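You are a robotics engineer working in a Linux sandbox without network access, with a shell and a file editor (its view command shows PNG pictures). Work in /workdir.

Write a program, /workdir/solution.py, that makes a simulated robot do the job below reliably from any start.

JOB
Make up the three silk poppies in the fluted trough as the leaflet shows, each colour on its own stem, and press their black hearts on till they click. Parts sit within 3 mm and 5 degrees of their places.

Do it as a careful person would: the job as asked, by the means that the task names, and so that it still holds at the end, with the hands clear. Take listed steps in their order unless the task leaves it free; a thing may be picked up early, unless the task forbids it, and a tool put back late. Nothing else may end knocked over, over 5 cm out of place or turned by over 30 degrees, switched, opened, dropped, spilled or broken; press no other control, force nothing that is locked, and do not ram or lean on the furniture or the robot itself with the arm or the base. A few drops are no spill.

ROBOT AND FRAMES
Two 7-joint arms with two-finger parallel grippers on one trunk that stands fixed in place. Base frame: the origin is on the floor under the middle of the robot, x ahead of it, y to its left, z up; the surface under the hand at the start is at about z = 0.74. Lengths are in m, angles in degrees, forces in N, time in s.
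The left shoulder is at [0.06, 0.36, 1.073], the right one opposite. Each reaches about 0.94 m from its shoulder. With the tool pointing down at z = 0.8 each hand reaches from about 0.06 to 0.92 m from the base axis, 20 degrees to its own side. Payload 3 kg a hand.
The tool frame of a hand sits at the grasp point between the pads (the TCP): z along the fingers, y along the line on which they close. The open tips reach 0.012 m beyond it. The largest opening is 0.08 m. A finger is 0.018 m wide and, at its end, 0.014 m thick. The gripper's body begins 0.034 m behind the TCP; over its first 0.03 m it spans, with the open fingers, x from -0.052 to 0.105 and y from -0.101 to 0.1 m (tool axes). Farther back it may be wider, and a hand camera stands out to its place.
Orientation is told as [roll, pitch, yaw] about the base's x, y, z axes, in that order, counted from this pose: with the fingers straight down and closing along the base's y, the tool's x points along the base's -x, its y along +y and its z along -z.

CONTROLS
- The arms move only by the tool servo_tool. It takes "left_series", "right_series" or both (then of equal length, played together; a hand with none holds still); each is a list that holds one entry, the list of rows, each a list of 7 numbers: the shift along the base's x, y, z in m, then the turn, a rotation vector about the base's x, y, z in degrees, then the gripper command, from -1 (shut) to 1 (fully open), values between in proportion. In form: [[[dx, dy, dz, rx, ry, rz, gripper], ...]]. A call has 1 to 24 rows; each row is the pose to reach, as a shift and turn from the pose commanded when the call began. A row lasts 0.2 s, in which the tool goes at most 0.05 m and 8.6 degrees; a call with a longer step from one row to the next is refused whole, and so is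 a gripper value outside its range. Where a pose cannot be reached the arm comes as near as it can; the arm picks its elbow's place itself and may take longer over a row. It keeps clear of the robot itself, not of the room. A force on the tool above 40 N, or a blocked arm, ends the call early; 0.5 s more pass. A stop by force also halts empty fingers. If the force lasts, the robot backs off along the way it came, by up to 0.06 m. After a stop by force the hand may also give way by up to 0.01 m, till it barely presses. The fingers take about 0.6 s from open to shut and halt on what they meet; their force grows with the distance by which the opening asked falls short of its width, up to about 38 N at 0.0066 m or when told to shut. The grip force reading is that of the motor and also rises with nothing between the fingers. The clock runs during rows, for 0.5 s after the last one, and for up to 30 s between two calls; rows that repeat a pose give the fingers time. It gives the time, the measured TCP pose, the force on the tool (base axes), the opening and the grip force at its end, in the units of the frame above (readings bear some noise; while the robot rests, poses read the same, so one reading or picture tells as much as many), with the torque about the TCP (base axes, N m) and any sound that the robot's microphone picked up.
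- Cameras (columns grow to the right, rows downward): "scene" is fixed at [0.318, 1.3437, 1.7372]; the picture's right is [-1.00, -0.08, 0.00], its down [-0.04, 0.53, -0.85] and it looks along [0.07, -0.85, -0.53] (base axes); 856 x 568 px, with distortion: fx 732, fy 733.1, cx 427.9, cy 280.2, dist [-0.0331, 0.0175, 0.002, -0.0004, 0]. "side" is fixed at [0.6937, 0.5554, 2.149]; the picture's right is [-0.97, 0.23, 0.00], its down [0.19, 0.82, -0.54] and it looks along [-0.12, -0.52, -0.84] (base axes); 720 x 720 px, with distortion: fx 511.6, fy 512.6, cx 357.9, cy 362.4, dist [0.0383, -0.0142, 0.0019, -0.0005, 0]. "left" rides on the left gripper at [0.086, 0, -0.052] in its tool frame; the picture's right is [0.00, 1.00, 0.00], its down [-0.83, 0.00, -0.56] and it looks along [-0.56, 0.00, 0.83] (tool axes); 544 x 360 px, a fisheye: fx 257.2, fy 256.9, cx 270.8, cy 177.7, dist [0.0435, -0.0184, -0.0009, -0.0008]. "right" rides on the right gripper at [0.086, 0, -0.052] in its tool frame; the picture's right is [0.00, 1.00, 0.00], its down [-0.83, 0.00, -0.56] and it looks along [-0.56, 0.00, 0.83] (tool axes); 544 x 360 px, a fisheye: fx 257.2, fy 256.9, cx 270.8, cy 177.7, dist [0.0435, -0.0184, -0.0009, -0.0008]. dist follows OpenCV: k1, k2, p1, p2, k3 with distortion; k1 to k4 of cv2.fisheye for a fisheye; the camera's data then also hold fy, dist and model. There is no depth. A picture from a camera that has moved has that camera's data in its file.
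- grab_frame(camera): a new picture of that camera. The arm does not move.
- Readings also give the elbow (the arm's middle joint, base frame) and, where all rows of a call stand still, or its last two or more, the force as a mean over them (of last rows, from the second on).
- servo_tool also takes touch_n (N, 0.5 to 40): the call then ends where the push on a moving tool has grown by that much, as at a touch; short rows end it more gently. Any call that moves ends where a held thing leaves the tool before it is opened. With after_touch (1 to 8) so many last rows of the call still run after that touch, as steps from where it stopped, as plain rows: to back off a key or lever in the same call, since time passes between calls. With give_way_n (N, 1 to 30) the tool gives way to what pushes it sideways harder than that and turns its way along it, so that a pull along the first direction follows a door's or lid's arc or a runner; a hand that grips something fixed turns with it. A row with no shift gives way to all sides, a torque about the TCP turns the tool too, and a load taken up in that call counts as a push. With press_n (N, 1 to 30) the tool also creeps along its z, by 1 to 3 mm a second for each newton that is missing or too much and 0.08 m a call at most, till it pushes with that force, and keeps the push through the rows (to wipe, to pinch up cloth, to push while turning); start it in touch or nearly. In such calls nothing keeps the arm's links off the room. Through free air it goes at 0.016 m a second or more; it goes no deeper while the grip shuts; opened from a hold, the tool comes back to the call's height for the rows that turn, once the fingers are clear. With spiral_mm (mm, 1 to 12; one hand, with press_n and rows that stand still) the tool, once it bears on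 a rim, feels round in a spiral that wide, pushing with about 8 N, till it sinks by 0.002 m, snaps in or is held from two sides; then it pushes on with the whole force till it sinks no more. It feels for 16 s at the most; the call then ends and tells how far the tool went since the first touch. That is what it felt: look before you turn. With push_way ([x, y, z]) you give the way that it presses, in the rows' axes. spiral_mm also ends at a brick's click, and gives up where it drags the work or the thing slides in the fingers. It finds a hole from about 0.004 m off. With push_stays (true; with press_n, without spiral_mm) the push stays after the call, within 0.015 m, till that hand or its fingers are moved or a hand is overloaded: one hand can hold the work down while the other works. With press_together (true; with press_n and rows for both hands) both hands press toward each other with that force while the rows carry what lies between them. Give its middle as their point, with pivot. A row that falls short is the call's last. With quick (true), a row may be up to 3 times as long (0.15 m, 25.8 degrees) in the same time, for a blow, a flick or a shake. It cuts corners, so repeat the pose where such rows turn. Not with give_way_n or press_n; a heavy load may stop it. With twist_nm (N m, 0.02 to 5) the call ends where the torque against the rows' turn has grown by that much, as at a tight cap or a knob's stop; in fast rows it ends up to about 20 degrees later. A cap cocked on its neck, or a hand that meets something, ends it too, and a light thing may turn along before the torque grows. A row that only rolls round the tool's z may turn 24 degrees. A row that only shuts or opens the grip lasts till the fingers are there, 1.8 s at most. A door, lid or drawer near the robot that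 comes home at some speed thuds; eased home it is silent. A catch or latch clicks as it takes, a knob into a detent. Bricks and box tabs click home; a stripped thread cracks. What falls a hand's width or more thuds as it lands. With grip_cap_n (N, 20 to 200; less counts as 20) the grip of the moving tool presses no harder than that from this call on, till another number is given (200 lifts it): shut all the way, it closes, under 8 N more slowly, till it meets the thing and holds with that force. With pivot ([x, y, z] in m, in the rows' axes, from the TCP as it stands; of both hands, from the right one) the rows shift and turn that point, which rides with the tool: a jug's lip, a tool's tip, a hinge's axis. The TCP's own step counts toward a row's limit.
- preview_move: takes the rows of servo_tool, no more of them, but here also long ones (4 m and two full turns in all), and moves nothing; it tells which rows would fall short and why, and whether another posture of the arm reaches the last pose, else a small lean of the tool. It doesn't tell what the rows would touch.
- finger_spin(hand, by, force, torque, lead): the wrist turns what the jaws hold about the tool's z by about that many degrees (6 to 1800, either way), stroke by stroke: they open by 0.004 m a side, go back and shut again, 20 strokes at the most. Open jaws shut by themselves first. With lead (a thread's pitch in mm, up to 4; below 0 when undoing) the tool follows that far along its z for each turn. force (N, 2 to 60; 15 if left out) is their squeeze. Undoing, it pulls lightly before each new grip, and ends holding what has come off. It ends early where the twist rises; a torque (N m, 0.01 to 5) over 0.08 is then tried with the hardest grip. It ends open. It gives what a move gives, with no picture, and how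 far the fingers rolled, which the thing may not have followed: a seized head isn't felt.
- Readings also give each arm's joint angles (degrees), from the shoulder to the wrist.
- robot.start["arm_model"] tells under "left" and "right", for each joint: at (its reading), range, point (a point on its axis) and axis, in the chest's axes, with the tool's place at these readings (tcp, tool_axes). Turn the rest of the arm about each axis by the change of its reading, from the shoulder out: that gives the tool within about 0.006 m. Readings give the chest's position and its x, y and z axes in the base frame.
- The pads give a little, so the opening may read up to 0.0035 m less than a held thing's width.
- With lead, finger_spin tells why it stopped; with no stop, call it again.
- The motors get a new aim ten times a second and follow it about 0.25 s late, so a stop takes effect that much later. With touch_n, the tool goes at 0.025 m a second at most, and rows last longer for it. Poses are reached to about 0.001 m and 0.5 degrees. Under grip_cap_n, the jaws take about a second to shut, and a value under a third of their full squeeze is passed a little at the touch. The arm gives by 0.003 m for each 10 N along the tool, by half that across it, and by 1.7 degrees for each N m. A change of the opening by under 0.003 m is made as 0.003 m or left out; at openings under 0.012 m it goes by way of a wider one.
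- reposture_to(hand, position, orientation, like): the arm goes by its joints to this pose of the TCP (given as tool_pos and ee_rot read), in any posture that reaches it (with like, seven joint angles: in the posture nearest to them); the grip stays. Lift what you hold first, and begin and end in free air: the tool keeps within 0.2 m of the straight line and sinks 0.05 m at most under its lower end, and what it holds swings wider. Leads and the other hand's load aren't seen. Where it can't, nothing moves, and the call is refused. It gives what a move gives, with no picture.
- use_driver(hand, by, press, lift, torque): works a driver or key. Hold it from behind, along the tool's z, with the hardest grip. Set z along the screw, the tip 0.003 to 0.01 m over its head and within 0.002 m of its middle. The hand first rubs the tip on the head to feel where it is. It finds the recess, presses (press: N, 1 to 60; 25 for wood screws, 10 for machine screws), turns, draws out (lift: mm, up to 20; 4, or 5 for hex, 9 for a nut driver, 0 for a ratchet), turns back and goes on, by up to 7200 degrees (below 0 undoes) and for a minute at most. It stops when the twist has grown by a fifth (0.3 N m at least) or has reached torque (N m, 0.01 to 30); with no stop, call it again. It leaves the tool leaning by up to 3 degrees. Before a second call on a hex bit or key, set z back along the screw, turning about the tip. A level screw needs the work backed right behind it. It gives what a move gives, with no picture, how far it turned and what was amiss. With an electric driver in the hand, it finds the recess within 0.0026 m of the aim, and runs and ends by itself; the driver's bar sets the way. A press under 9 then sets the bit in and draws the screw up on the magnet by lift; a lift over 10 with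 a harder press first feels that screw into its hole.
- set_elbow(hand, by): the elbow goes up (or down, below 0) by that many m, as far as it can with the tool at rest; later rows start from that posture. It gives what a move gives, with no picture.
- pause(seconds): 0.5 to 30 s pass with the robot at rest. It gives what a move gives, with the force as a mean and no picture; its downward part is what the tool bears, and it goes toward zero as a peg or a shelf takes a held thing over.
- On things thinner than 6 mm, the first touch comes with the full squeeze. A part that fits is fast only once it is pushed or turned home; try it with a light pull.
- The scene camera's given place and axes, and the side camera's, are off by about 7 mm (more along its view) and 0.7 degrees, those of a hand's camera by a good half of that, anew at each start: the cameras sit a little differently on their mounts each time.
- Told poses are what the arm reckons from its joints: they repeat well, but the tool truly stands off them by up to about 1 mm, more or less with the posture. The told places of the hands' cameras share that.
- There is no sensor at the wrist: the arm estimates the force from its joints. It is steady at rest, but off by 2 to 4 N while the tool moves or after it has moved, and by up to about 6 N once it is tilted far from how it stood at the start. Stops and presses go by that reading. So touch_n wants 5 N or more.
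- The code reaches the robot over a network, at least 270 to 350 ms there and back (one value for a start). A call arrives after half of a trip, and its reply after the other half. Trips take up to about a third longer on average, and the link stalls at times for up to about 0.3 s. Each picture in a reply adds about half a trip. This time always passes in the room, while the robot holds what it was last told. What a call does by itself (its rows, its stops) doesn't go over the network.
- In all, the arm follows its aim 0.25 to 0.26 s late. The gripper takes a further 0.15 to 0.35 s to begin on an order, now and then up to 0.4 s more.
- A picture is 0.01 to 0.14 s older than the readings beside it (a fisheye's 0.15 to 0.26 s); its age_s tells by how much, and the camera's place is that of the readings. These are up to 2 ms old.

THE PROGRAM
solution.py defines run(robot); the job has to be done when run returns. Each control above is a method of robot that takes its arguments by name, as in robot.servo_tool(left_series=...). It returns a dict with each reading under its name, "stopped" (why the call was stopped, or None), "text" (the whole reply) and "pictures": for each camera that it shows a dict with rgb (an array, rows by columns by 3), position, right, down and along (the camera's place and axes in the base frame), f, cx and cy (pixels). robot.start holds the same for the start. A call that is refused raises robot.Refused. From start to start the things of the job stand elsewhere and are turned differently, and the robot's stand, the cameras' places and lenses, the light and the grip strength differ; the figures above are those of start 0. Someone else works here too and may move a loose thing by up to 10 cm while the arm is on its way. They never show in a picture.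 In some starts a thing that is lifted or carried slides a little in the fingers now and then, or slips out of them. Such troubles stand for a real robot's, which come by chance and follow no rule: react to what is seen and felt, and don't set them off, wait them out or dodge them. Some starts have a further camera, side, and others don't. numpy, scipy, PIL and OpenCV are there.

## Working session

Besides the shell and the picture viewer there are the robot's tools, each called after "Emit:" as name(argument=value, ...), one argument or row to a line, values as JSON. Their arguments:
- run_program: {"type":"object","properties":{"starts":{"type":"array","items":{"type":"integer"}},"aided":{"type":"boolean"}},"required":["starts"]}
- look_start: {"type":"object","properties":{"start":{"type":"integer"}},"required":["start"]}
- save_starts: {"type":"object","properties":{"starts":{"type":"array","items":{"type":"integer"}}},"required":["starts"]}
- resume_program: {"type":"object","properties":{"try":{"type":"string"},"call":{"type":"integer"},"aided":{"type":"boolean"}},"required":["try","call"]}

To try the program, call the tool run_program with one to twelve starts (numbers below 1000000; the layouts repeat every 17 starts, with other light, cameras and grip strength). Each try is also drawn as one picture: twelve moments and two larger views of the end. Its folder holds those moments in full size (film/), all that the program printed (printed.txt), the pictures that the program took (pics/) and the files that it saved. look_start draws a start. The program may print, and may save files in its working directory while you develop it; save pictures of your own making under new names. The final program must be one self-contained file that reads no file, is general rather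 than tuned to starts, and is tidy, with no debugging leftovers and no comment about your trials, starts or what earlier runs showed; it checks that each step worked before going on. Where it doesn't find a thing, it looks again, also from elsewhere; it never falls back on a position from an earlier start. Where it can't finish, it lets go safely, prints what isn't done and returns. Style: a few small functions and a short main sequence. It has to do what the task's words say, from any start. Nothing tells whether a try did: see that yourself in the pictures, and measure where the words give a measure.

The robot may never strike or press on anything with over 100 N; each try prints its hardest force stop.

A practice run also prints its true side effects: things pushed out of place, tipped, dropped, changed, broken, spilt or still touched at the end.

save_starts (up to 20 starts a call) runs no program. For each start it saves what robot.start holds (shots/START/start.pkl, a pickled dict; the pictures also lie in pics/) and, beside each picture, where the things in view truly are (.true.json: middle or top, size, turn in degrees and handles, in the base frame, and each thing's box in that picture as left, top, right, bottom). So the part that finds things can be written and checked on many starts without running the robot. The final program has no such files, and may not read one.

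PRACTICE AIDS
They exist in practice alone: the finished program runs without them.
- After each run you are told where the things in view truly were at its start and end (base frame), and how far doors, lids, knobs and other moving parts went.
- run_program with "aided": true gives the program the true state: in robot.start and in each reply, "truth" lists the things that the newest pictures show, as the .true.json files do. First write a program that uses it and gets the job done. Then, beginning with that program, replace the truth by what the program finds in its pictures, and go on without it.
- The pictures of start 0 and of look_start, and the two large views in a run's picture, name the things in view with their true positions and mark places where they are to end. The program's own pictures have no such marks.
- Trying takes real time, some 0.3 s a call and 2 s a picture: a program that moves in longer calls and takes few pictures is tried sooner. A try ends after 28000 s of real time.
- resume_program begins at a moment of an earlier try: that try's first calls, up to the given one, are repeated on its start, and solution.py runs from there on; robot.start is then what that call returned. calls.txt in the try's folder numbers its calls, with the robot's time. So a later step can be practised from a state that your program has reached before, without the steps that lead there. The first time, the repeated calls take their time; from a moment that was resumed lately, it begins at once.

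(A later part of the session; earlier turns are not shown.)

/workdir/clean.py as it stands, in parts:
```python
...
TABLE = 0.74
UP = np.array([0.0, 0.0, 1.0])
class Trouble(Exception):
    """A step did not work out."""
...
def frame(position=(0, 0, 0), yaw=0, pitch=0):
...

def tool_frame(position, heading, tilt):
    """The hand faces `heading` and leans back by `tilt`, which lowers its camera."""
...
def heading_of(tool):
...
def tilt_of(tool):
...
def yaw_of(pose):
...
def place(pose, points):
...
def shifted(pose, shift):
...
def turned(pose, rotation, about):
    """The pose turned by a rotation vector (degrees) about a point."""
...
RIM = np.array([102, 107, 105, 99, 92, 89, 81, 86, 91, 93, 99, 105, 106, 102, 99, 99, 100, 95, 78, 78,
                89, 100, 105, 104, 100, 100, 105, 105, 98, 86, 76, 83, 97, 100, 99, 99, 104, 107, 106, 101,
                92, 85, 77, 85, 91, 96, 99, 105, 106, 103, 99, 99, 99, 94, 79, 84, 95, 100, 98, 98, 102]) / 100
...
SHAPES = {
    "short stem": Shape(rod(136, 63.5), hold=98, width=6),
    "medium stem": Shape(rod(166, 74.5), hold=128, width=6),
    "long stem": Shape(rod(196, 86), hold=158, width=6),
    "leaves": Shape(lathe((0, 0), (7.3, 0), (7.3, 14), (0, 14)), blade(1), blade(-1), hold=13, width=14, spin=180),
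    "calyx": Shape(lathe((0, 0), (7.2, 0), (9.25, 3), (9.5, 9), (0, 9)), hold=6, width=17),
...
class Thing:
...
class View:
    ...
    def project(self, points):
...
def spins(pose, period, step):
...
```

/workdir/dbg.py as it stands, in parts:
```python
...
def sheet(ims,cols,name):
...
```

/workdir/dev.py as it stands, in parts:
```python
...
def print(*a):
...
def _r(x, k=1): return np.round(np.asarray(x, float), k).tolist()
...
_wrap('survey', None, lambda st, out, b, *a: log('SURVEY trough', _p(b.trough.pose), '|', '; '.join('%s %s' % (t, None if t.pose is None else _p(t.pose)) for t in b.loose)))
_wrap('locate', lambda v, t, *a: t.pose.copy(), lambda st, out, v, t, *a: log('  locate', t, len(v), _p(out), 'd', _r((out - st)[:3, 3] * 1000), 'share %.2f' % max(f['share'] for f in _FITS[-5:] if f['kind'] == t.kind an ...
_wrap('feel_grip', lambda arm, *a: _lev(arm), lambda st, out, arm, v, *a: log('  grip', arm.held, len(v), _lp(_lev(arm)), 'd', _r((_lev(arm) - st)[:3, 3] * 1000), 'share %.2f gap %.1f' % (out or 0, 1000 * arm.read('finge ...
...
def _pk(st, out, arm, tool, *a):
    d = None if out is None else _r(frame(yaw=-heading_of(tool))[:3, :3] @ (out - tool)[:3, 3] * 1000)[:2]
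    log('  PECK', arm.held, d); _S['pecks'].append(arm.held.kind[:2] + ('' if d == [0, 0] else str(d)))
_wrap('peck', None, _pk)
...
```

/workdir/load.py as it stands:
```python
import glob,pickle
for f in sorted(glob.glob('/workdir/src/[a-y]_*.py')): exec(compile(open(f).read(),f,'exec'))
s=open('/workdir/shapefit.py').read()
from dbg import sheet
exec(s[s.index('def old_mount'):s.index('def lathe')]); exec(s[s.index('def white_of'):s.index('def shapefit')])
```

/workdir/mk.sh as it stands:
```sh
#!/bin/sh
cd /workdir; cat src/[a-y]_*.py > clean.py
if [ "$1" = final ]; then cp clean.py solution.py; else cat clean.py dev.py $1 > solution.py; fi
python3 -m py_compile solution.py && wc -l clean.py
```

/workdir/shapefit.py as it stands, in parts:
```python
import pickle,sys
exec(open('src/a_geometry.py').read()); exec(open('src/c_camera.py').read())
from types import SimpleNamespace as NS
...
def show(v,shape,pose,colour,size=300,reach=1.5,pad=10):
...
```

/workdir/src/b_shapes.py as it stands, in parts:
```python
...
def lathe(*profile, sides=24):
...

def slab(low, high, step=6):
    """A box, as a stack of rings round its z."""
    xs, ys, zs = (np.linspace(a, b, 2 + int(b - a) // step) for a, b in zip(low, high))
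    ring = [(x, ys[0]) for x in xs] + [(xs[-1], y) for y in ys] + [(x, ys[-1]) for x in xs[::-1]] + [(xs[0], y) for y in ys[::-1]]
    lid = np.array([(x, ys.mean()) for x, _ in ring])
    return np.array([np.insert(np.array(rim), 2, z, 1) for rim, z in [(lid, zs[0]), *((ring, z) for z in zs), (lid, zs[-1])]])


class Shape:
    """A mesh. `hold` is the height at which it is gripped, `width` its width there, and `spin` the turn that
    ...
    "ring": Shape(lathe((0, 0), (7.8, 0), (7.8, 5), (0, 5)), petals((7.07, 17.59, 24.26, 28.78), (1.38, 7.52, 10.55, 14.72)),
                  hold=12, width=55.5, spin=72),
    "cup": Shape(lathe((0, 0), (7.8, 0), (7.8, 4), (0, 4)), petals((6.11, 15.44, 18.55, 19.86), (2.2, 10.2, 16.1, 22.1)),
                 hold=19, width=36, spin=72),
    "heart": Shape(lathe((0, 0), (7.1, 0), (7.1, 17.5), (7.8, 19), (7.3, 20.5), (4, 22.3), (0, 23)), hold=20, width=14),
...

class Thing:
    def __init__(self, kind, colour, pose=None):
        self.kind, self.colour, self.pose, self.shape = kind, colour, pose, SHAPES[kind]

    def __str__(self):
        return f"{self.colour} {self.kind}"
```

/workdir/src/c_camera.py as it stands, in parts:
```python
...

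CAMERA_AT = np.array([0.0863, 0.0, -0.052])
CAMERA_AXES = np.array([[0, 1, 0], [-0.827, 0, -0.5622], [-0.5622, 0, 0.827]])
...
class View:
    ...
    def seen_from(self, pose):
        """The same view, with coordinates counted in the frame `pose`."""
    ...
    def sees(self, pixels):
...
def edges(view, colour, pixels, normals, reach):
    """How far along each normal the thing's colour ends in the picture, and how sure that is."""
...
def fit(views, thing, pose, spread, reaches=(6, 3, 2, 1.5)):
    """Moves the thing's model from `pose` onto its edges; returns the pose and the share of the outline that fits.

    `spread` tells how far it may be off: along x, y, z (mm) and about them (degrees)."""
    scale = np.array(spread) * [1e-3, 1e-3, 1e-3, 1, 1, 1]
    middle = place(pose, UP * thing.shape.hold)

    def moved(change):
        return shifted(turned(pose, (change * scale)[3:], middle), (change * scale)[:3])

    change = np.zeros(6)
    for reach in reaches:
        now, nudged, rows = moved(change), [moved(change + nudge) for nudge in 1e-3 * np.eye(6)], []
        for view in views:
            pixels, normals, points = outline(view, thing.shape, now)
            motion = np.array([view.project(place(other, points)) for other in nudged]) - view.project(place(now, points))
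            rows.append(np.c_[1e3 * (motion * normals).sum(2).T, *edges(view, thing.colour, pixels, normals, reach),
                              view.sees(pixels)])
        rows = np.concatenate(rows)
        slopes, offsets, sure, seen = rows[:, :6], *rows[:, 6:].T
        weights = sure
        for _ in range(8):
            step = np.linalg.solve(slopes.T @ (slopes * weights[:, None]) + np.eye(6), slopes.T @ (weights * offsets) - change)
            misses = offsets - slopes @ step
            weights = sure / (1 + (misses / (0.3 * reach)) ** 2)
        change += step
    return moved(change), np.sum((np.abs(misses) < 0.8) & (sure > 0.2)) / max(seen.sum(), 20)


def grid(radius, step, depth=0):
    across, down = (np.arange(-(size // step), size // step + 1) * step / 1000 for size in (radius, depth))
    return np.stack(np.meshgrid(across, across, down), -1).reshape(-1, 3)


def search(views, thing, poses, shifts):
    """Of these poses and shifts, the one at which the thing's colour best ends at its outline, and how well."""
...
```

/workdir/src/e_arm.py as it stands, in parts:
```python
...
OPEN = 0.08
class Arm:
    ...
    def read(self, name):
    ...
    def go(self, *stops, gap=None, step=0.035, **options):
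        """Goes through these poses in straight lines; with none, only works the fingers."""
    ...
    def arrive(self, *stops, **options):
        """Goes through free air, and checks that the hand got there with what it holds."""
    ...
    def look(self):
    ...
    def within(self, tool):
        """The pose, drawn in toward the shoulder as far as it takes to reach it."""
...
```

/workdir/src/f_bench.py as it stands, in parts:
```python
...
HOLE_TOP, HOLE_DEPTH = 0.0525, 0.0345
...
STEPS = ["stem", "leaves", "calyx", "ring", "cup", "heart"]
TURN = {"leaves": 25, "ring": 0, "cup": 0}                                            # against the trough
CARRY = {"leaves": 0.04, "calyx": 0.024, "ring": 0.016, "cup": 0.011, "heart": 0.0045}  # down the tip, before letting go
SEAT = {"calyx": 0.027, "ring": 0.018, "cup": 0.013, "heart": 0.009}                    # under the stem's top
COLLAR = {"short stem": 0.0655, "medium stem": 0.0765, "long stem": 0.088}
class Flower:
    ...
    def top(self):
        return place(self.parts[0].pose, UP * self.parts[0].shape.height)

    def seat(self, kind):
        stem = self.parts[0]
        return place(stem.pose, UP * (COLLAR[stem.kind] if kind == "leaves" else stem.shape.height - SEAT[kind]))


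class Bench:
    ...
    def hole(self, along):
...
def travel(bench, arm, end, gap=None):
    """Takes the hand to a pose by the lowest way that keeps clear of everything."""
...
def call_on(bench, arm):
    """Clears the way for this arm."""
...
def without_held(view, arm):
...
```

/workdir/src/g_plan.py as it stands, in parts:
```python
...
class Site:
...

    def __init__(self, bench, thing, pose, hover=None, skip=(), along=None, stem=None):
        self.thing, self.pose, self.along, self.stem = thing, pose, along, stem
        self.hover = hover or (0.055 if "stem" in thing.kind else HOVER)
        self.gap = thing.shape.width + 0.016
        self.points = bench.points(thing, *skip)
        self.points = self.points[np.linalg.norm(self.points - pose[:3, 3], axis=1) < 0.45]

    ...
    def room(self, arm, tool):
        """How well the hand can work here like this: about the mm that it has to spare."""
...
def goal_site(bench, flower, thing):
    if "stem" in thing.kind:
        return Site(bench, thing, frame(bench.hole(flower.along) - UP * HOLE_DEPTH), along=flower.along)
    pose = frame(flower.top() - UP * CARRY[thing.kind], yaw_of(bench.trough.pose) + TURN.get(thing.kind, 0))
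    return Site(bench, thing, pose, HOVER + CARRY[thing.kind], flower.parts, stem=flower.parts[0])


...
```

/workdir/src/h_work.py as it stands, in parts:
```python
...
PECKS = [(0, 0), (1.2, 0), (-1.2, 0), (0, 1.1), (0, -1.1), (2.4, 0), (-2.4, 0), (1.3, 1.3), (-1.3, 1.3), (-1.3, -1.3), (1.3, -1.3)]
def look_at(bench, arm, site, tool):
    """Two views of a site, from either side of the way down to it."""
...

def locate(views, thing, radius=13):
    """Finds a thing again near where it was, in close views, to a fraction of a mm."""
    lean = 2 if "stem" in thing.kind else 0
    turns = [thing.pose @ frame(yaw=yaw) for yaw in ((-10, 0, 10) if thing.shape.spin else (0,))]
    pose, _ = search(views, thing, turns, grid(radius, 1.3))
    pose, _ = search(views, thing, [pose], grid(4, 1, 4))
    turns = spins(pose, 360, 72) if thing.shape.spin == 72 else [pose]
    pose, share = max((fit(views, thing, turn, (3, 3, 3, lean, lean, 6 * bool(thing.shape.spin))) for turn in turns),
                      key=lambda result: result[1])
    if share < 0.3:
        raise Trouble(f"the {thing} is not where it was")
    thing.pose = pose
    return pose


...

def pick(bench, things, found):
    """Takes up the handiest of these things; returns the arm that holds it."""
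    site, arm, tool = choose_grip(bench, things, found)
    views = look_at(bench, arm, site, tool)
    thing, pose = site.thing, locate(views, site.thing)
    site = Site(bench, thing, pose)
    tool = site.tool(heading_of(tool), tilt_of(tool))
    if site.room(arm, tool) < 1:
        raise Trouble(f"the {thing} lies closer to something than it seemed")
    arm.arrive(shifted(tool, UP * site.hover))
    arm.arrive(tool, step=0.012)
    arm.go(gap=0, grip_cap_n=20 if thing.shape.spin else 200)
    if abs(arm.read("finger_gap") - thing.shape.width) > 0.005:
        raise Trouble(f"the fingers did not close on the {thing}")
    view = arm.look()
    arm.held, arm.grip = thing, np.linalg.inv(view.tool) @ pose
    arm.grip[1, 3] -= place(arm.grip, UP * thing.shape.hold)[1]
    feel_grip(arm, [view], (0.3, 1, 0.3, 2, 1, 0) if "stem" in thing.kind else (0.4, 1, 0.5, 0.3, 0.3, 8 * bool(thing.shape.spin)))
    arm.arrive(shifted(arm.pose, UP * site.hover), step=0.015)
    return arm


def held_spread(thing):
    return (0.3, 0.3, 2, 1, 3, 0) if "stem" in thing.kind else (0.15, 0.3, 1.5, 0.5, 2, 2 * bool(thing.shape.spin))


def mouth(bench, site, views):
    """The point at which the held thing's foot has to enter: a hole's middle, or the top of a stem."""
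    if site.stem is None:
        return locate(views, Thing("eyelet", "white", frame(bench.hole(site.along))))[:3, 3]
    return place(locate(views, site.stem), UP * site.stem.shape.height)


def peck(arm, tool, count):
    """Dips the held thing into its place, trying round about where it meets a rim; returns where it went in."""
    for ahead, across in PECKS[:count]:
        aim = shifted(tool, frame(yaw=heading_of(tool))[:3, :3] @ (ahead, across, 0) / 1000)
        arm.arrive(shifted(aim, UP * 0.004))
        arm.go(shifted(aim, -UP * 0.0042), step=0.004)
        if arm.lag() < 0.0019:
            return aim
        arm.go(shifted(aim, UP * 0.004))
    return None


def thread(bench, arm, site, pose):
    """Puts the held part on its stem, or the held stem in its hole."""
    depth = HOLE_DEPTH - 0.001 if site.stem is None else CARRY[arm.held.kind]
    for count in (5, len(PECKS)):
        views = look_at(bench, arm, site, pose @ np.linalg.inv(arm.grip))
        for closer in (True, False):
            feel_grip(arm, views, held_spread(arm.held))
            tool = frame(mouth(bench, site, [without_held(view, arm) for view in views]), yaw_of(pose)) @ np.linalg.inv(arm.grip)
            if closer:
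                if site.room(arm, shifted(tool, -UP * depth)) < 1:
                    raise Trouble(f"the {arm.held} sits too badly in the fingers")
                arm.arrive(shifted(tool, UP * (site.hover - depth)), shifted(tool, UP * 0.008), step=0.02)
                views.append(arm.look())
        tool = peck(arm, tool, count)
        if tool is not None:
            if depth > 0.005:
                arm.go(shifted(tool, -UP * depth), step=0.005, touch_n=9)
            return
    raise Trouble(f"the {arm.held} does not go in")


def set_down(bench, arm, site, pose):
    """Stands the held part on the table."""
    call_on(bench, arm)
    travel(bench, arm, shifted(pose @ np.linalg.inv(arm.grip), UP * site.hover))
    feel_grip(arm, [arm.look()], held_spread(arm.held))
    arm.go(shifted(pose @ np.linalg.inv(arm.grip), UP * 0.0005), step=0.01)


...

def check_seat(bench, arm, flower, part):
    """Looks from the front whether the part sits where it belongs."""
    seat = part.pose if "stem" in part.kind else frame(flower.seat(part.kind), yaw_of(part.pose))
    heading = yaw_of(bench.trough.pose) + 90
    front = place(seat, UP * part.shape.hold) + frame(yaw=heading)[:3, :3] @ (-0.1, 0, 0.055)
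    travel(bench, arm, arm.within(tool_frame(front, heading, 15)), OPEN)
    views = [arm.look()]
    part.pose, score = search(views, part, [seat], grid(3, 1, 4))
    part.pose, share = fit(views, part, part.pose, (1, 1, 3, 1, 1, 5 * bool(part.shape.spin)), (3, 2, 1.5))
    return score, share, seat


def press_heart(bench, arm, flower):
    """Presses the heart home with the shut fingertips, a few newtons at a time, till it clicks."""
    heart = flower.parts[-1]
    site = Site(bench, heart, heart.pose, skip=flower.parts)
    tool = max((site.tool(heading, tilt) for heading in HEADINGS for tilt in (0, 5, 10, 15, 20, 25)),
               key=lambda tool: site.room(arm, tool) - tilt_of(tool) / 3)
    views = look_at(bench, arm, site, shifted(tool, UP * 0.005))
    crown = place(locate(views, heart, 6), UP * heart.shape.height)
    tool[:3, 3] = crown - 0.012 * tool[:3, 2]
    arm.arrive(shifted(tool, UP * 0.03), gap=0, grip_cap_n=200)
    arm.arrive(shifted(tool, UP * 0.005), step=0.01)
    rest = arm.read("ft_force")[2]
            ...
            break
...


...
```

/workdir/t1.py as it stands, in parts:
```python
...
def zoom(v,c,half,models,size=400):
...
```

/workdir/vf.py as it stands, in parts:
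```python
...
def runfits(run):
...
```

View /workdir/v/leaf016.png

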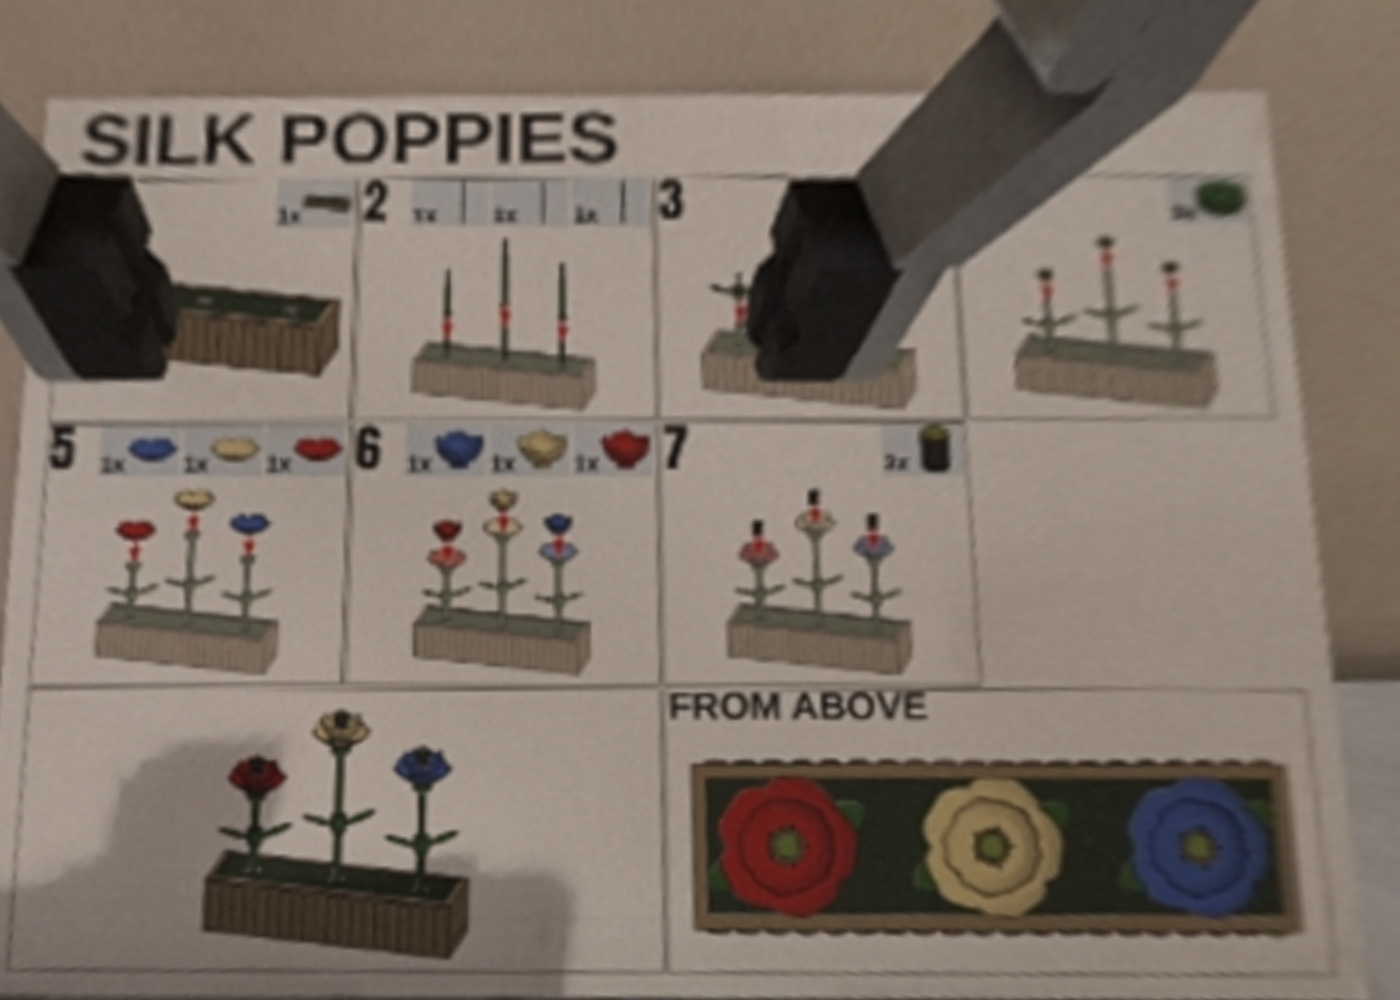

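```bash
cd /workdir && cat > t3.py <<'E'
from load import *
im=cv2.imread('v/leaf016.png')[:,:,::-1].astype(np.float32)
ims=[]
for c in ((787,847),(992,847),(1199,847)):
    a=np.radians(np.arange(0,360,2)); r=np.arange(25,85,0.25)
    m=np.stack([c[0]+np.outer(r,np.cos(a)),c[1]-np.outer(r,np.sin(a))],-1).astype(np.float32)
    P=cv2.remap(cv2.GaussianBlur(im,(0,0),1.5),m,None,cv2.INTER_CUBIC)
    ims.append(cv2.resize((255*(np.clip(P,0,255)/255)**.6).astype(np.uint8),(1080,300)))
    ref=np.median(P[(r>52)&(r<56)].reshape(-1,3),0); ch=lambda x:x/np.linalg.norm(x,axis=-1,keepdims=True)
    d=np.linalg.norm(P-np.median(P[(r>52)&(r<56)],0),axis=2); d=np.gradient(d,axis=0); d[r<55]=0; d[r>76]=0
    outer=r[d.argmax(0)]
    L=P.sum(2); L=L-ndimage.gaussian_filter1d(L,20,0); L[(r<36)|(r>56)]=99; inner=r[L.argmin(0)]
    for nm,prof in (('ring',outer),('cup',inner)):
        A=np.stack([np.ones_like(a),np.cos(a),np.sin(a),np.cos(2*a),np.sin(2*a)],1); res=prof-A@np.linalg.lstsq(A,prof,rcond=None)[0]
        cc=[np.corrcoef(res,np.interp(np.degrees(a)-y,np.arange(61)*6,RIM,period=360))[0,1] for y in range(360)]
        cc=np.array(cc); pk=[(y,round(cc[y],2)) for y in range(360) if cc[y]>=cc[y-1] and cc[y]>=cc[(y+1)%360] and cc[y]>0.3]
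        print(nm,pk)
sheet(ims,1,'v/o.png')
E
python3 t3.py
```

```text
ring [(1, np.float64(0.88)), (72, np.float64(0.78)), (145, np.float64(0.84)), (216, np.float64(0.84)), (289, np.float64(0.77))]
cup [(37, np.float64(0.78)), (106, np.float64(0.6)), (183, np.float64(0.61)), (252, np.float64(0.65)), (329, np.float64(0.58))]
ring [(1, np.float64(0.89)), (71, np.float64(0.78)), (146, np.float64(0.85)), (216, np.float64(0.85)), (289, np.float64(0.79))]
cup [(38, np.float64(0.86)), (109, np.float64(0.58)), (185, np.float64(0.76)), (253, np.float64(0.67)), (331, np.float64(0.75))]
ring [(1, np.float64(0.84)), (72, np.float64(0.73)), (146, np.float64(0.79)), (216, np.float64(0.8)), (289, np.float64(0.68))]
cup [(40, np.float64(0.82)), (111, np.float64(0.64)), (186, np.float64(0.72)), (256, np.float64(0.7)), (331, np.float64(0.71))]
```

View /workdir/v/o.png

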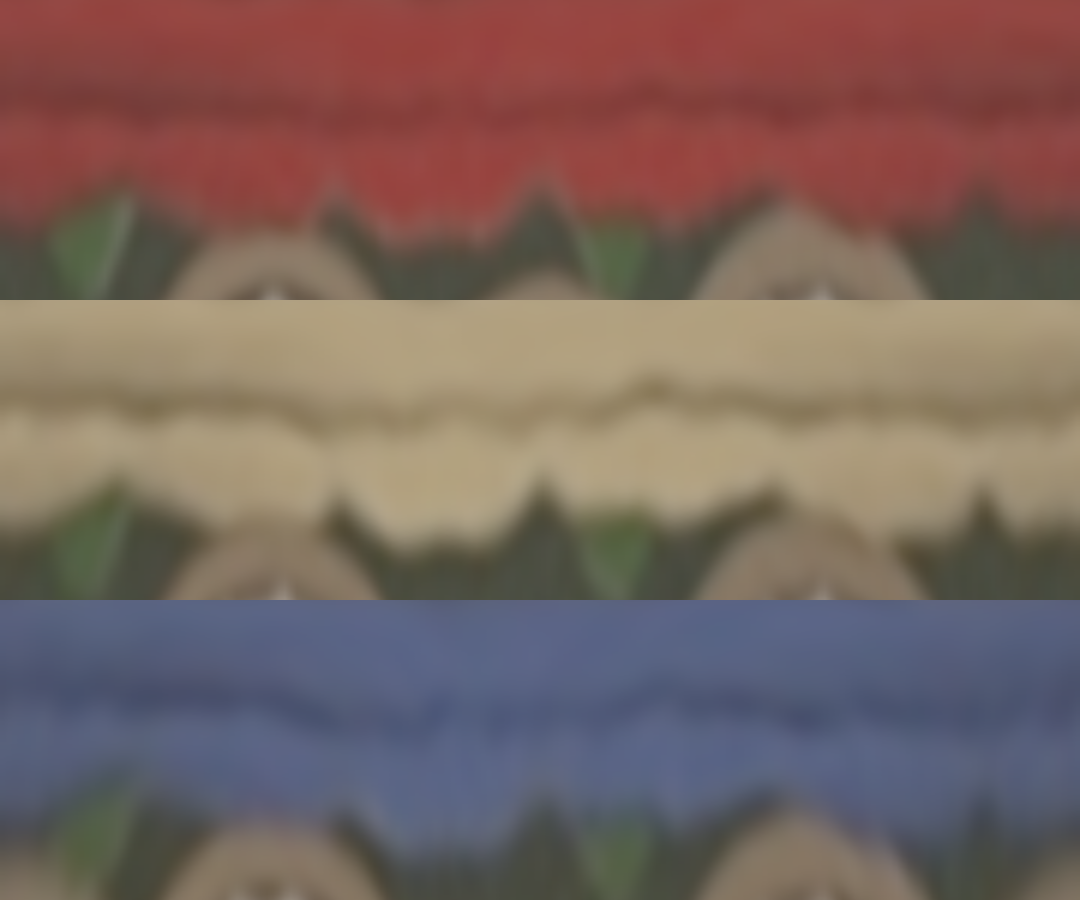

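```bash
cd /workdir; cat > t2.py <<'E'
from t1 import *
ims=[]
for run,idx in (('022_start9',[2,4,8,9,11,26,30]),('022_start3',[4,8,11,15])):
  F,name=runfits(run)
  for k in idx:
    f=F[k]; v=f['get']()[0]; z={'long stem':.086,'medium stem':.0745,'short stem':.0635}[f['kind']]
    c=v.project(place(f['out'],UP*(z-.002))); ims.append(zoom(v,c,20,[(v,SHAPES[f['kind']],f['out'],(255,255,0))],300))
  f=F[3]; v=f['get']()[0]; ims.append(zoom(v,v.project(place(f['out'],UP*.02)),20,[(v,SHAPES[f['kind']],f['out'],(255,255,0))],300))
sheet(ims[:12],4,'v/o.png')
E
python3 t2.py
```

```text
(no output)
```

View /workdir/v/o.png

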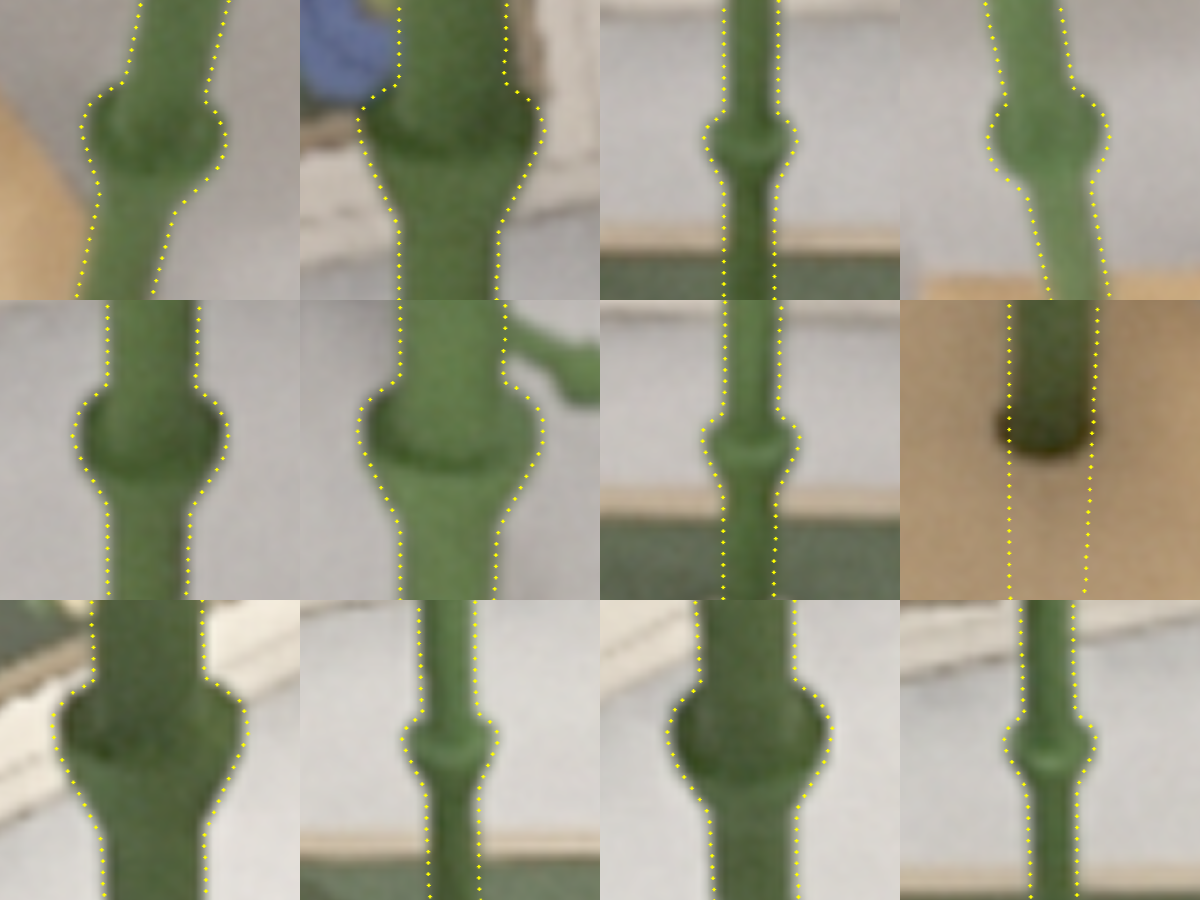

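```bash
cd /workdir && python3 - <<'E'
p='src/c_camera.py'; s=open(p).read()
s=s.replace('''    `spread` tells how far it may be off: along x, y, z (mm) and about them (degrees)."""''','''    `spread` tells how far it may be off: along x, y, z (mm) and about them (degrees). A seventh unknown takes up
    how much blur makes the thing look thicker or thinner."""''')
s=s.replace('''    change = np.zeros(6)
    for reach in reaches:
        now, nudged, rows = moved(change), [moved(change + nudge) for nudge in 1e-3 * np.eye(6)], []''','''    change = np.zeros(6)
    for reach in reaches:
        now, nudged, rows = moved(change), [moved(change + nudge) for nudge in 1e-3 * np.eye(6)], []''')
s=s.replace('''            rows.append(np.c_[1e3 * (motion * normals).sum(2).T, *edges(view, thing.colour, pixels, normals, reach),
                              view.sees(pixels)])''','''            rows.append(np.c_[1e3 * (motion * normals).sum(2).T, np.full(len(pixels), SWELL),
                              *edges(view, thing.colour, pixels, normals, reach), view.sees(pixels)])''')
s=s.replace('rows[:, :6], *rows[:, 6:].T','rows[:, :7], *rows[:, 7:].T')
s=s.replace('''+ np.eye(6), slopes.T @ (weights * offsets) - change)''','''+ np.eye(7), slopes.T @ (weights * offsets) - [*change, 0])''')
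s=s.replace("change += step\n","change += step[:6]\n")
s=s.replace("CAMERA_AT = np","SWELL = 0.4\nCAMERA_AT = np",1)
open(p,'w').write(s)
E
cat > t2.py <<'E'
from t1 import *
import time
def _lp(P): return '%s rot%s' % (np.round(P[:3, 3] * 1000,1), np.round(Rotation.from_matrix(P[:3, :3]).as_euler('zyx', degrees=True)[::-1],1))
F,name=runfits('022_start3'); ims=[]
for k in (73,75,83):
    f=F[k]; vs=f['get'](); T=Thing(f['kind'],f['colour']); pose=F[73]['out']; t=time.time()
    mid=place(pose,UP*T.shape.hold)
    shifts=grid(12,1.5,12); shifts=shifts[shifts[:,1]==0]
    p,sc=search(vs[-1:],T,[turned(pose,(0,a,0),mid) for a in range(-30,31,5)],shifts); t=time.time()-t
    q,sh=fit(vs,T,p,(2,.5,2,2,4,4)); print(_lp(pose),'->',_lp(p),round(sc,2),'->',_lp(q),round(sh,2),round(t,2))
    ims.append(show(vs[-1],T.shape,q,T.colour,400))
sheet(ims,3,'v/o.png')
E
python3 t2.py
```

```text
[ -1.3   0.  -19.4] rot[   0.    -0.4 -105.6] -> [  3.2   0.  -20.9] rot[   0.    -0.4 -105.6] 0.81 -> [ -0.4   0.7 -19.7] rot[  -0.9    0.6 -107.8] 0.71 0.05
[ -1.3   0.  -19.4] rot[   0.    -0.4 -105.6] -> [  5.7   0.  -28.4] rot[   0.    -5.4 -105.6] 0.76 -> [  1.6  -0.3 -26.6] rot[  -0.4   -4.4 -108.2] 0.61 0.05
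[ -1.3   0.  -19.4] rot[   0.    -0.4 -105.6] -> [  1.2   0.  -28.4] rot[   0.    -5.4 -105.6] 0.8 -> [  0.4  -0.1 -28.1] rot[ 1.000e-01 -6.200e+00 -1.078e+02] 0.75 0.05
```

View /workdir/v/o.png

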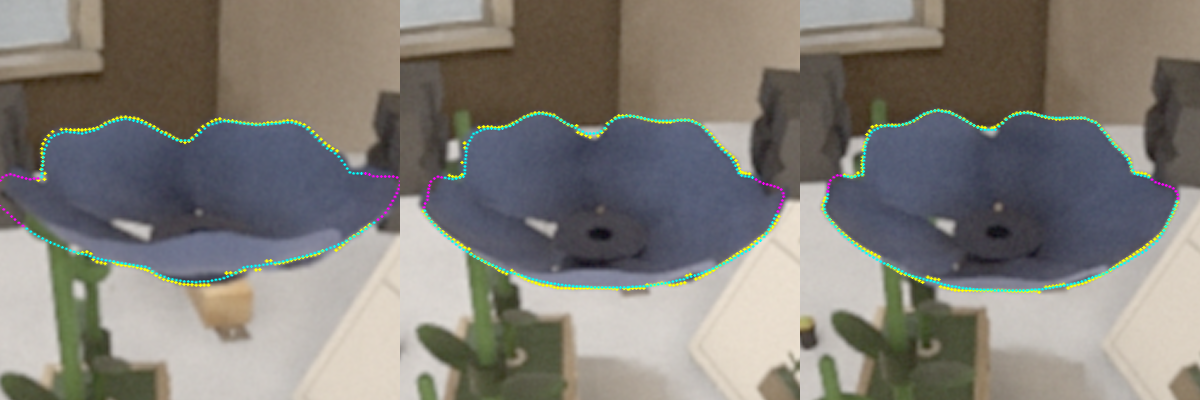

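```bash
cd /workdir && python3 - <<'E'
import re
def sub(p,a,b):
    s=open(p).read(); assert a in s,(p,a); open(p,'w').write(s.replace(a,b,1))
sub('src/b_shapes.py','''def slab(low''','''def tip(length):
    """The last of a stem, counted from its top."""
    return lathe((0, -length), *((1.9, z) for z in np.linspace(-length, -3, 5)), (1.45, 0), (0, 0), sides=12)


def slab(low''')
sub('src/b_shapes.py','''    "foam":''','''    "tip for leaves": Shape(tip(27), lathe((0, -55), *((3.36, z) for z in np.linspace(-55, -27, 6)), (0, -27))),
    "tip for ring": Shape(tip(18), lathe((0, -27), (7.2, -27), (9.25, -24), (9.5, -18), (0, -18))),
    "tip for cup": Shape(tip(13)),
    "tip for heart": Shape(tip(9)),
    "foam":''')
sub('src/b_shapes.py','''class Thing:''','''SHAPES["tip for calyx"] = SHAPES["tip for leaves"]


class Thing:''')
sub('src/b_shapes.py','}\n\n\nSHAPES["tip for calyx"]','}\nSHAPES["tip for calyx"]')
sub('src/b_shapes.py','hold=12, width=55.5','hold=10, width=55.5')
sub('src/b_shapes.py','hold=19, width=36','hold=16.5, width=36')
sub('src/f_bench.py','"ring": 0, "cup": 0} ','"ring": 0, "cup": 36}')
sub('src/f_bench.py','"leaves": 0.04, ','"leaves": 0.02, ')
s=open('src/h_work.py').read()
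a=s.index('def locate'); b=s.index('def pick')
s=s[:a]+'''def locate(views, thing, radius=13, height=3):
    """Finds a thing again near where it was, in close views, to a fraction of a mm."""
    lean = 2 if "stem" in thing.kind else 0
    turns = [thing.pose @ frame(yaw=yaw) for yaw in ((-10, 0, 10) if thing.shape.spin else (0,))]
    pose, _ = search(views, thing, turns, grid(radius, 1.3))
    pose, _ = search(views, thing, [pose], grid(4, 1, height))
    turns = spins(pose, 360, 72) if thing.shape.spin == 72 else [pose]
    pose, share = max((fit(views, thing, turn, (3, 3, height, lean, lean, 6 * bool(thing.shape.spin))) for turn in turns),
                      key=lambda result: result[1])
    if share < 0.3:
        raise Trouble(f"the {thing} is not where it was")
    thing.pose = pose
    return pose


def feel_grip(arm, views, spread=None):
    """Measures how the held thing sits in the fingers, also after it has slid. The spread counts ahead, across and up."""
    thing, level = arm.held, tool_frame((0, 0, 0), 0, tilt_of(views[-1].tool))
    views, before = [view.seen_from(view.tool @ np.linalg.inv(level)) for view in views], level @ arm.grip
    usual = (0.3, 0.3, 0.5, 1, 3, 0) if "stem" in thing.kind else (0.15, 0.3, 1, 0.5, 2, 2 * bool(thing.shape.spin))
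    pose, share = fit(views, thing, before, spread or usual)
    if spread is None:
        swings = np.linspace(-1, 1, 21) * (5 if "stem" in thing.kind else 30)
        slid, _ = search(views, thing, [turned(before, (0, swing, 0), place(before, UP * thing.shape.hold)) for swing in swings],
                         np.outer(np.arange(-0.016, 0.008, 0.001), UP))
        for _ in range(2):
            slid, better = fit(views, thing, slid, np.multiply(usual, (4, 1, 3, 1, 2, 2)))
        if better > share + 0.03 and np.linalg.norm((slid - pose)[:3, 3]) > 0.002:
            pose, share = slid, better
    arm.grip = np.linalg.inv(level) @ pose
    return share


'''+s[b:]
a=s.index('def held_spread'); b=s.index('def set_down')
s=s[:a]+'''def mouth(bench, site, views):
    """The point at which the held thing's foot has to enter: a hole's middle, or the top of a stem."""
    if "stem" in site.thing.kind:
        return locate(views, Thing("eyelet", "white", frame(bench.hole(site.flower.along))), height=0.3)[:3, 3]
    return locate(views, Thing(f"tip for {site.thing.kind}", "green", frame(site.flower.top())))[:3, 3]


def peck(arm, tool, depth, count):
    """Dips the held thing into its place, trying round about where it meets a rim; tells whether it went in."""
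    for ahead, across in PECKS[:count]:
        aim = shifted(tool, frame(yaw=heading_of(tool))[:3, :3] @ (ahead, across, 0) / 1000)
        arm.arrive(shifted(aim, UP * 0.004))
        arm.go(shifted(aim, -UP * 0.0045), step=0.004)
        lag = arm.lag()
        if lag < 0.0019 and depth > 0.005:
            arm.go(shifted(aim, -UP * depth), step=0.005, touch_n=9)
        if lag < 0.0019 and arm.pose[2, 3] - aim[2, 3] < -0.5 * depth:
            return True
        arm.go(shifted(aim, UP * (0.004 + 0.012 * (lag > 0.007))))
        if lag > 0.007:
            break
    return False


def thread(bench, arm, site, pose):
    """Puts the held part on its stem, or the held stem in its hole."""
    is_stem = "stem" in arm.held.kind
    depth = HOLE_DEPTH - 0.001 if is_stem else CARRY[arm.held.kind]
    for count in (5, len(PECKS)):
        tool, foot_views = pose @ np.linalg.inv(arm.grip), []
        if is_stem:
            call_on(bench, arm)
            travel(bench, arm, arm.within(shifted(tool, bench.trough.pose[:3, :3] @ (0, -0.085, site.hover))))
            foot_views.append(arm.look())
        views = look_at(bench, arm, site, tool)
        for closer in (True, False):
            feel_grip(arm, foot_views + views)
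            tool = frame(mouth(bench, site, [without_held(view, arm) for view in views]), yaw_of(pose)) @ np.linalg.inv(arm.grip)
            if closer:
                if site.room(arm, shifted(tool, -UP * depth)) < 1:
                    raise Trouble(f"the {arm.held} sits too badly in the fingers")
                arm.arrive(shifted(tool, UP * (site.hover - depth)), shifted(tool, UP * 0.008), step=0.02)
                views.append(arm.look())
        if peck(arm, tool, depth, count):
            return
    raise Trouble(f"the {arm.held} does not go in")


'''+s[b:]
s=s.replace("feel_grip(arm, [arm.look()], held_spread(arm.held))","feel_grip(arm, [arm.look()])")
a=s.index('def check_seat'); b=s.index('def press_heart')
s=s[:a]+'''def check_seat(bench, arm, flower, part):
    """Looks from the front whether the part sits where it belongs."""
    seat = frame((*part.pose[:2, 3], flower.seat(part.kind)), yaw_of(part.pose))
    heading = yaw_of(bench.trough.pose) + 90
    front = place(seat, UP * part.shape.hold) + frame(yaw=heading)[:3, :3] @ (-0.1, 0, 0.055)
    travel(bench, arm, arm.within(tool_frame(front, heading, 15)), OPEN)
    views = [arm.look()]
    pose, score = search(views, part, spins(seat, part.shape.spin, 6), grid(2, 1)[:, None] + np.outer(np.arange(-3, 12), UP / 1000))
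    turns = spins(pose, 360, 72) if part.shape.spin == 72 else [pose]
    part.pose, share = max((fit(views, part, turn, (0.7, 0.7, 3, 1, 1, 5 * bool(part.shape.spin)), (3, 2, 1.5)) for turn in turns),
                           key=lambda result: result[1])
    if share < 0.3:
        raise Trouble(f"the {part} has not stayed on the {flower}")
    return score, share, seat


'''+s[b:]
s=s.replace("grid(2, 1)[:, None] + np.outer(np.arange(-3, 12), UP / 1000))","grid(1, 1, 10))")
open('src/h_work.py','w').write(s)
sub('src/g_plan.py','skip=(), along=None, stem=None):\n        self.thing, self.pose, self.along, self.stem = thing, pose, along, stem','skip=(), flower=None):\n        self.thing, self.pose, self.flower = thing, pose, flower')
sub('src/g_plan.py','along=flower.along)','flower=flower)')
sub('src/g_plan.py','stem=flower.parts[0])','flower)')
sub('src/f_bench.py','''        stem = self.parts[0]
        return place(stem.pose, UP * (COLLAR[stem.kind] if kind == "leaves" else stem.shape.height - SEAT[kind]))''','''        """The height at which a part's foot comes to rest."""
        on_stem = 0 if "stem" in kind else COLLAR[self.stem] if kind == "leaves" else SHAPES[self.stem].height - SEAT[kind]
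        return TABLE + HOLE_TOP - HOLE_DEPTH + on_stem''')
sub('src/f_bench.py','''        return place(self.parts[0].pose, UP * self.parts[0].shape.height)''','''        return np.append(self.parts[0].pose[:2, 3], self.seat("stem") + SHAPES[self.stem].height)''')
sub('src/c_camera.py','''    across, down = (np.arange(-(size // step), size // step + 1) * step / 1000 for size in (radius, depth))''','''    across, down = (np.arange(-(size // step), size // step + 1) * step / 1000 for size in (radius, depth))''')
sub('dev.py','''    d = None if out is None else _r(frame(yaw=-heading_of(tool))[:3, :3] @ (out - tool)[:3, 3] * 1000)[:2]
''','''    d = None if not out else _r(frame(yaw=-heading_of(tool))[:3, :3] @ (arm.pose - tool)[:3, 3] * 1000)[:2]
    if d and np.hypot(*d) < 0.6: d = [0, 0]
''')
sub('dev.py',"lambda v, t, *a: t.pose.copy(), lambda st, out, v, t, *a:","lambda v, t, *a, **k: t.pose.copy(), lambda st, out, v, t, *a, **k:")
E
./mk.sh
```

```text
1017 clean.py
```

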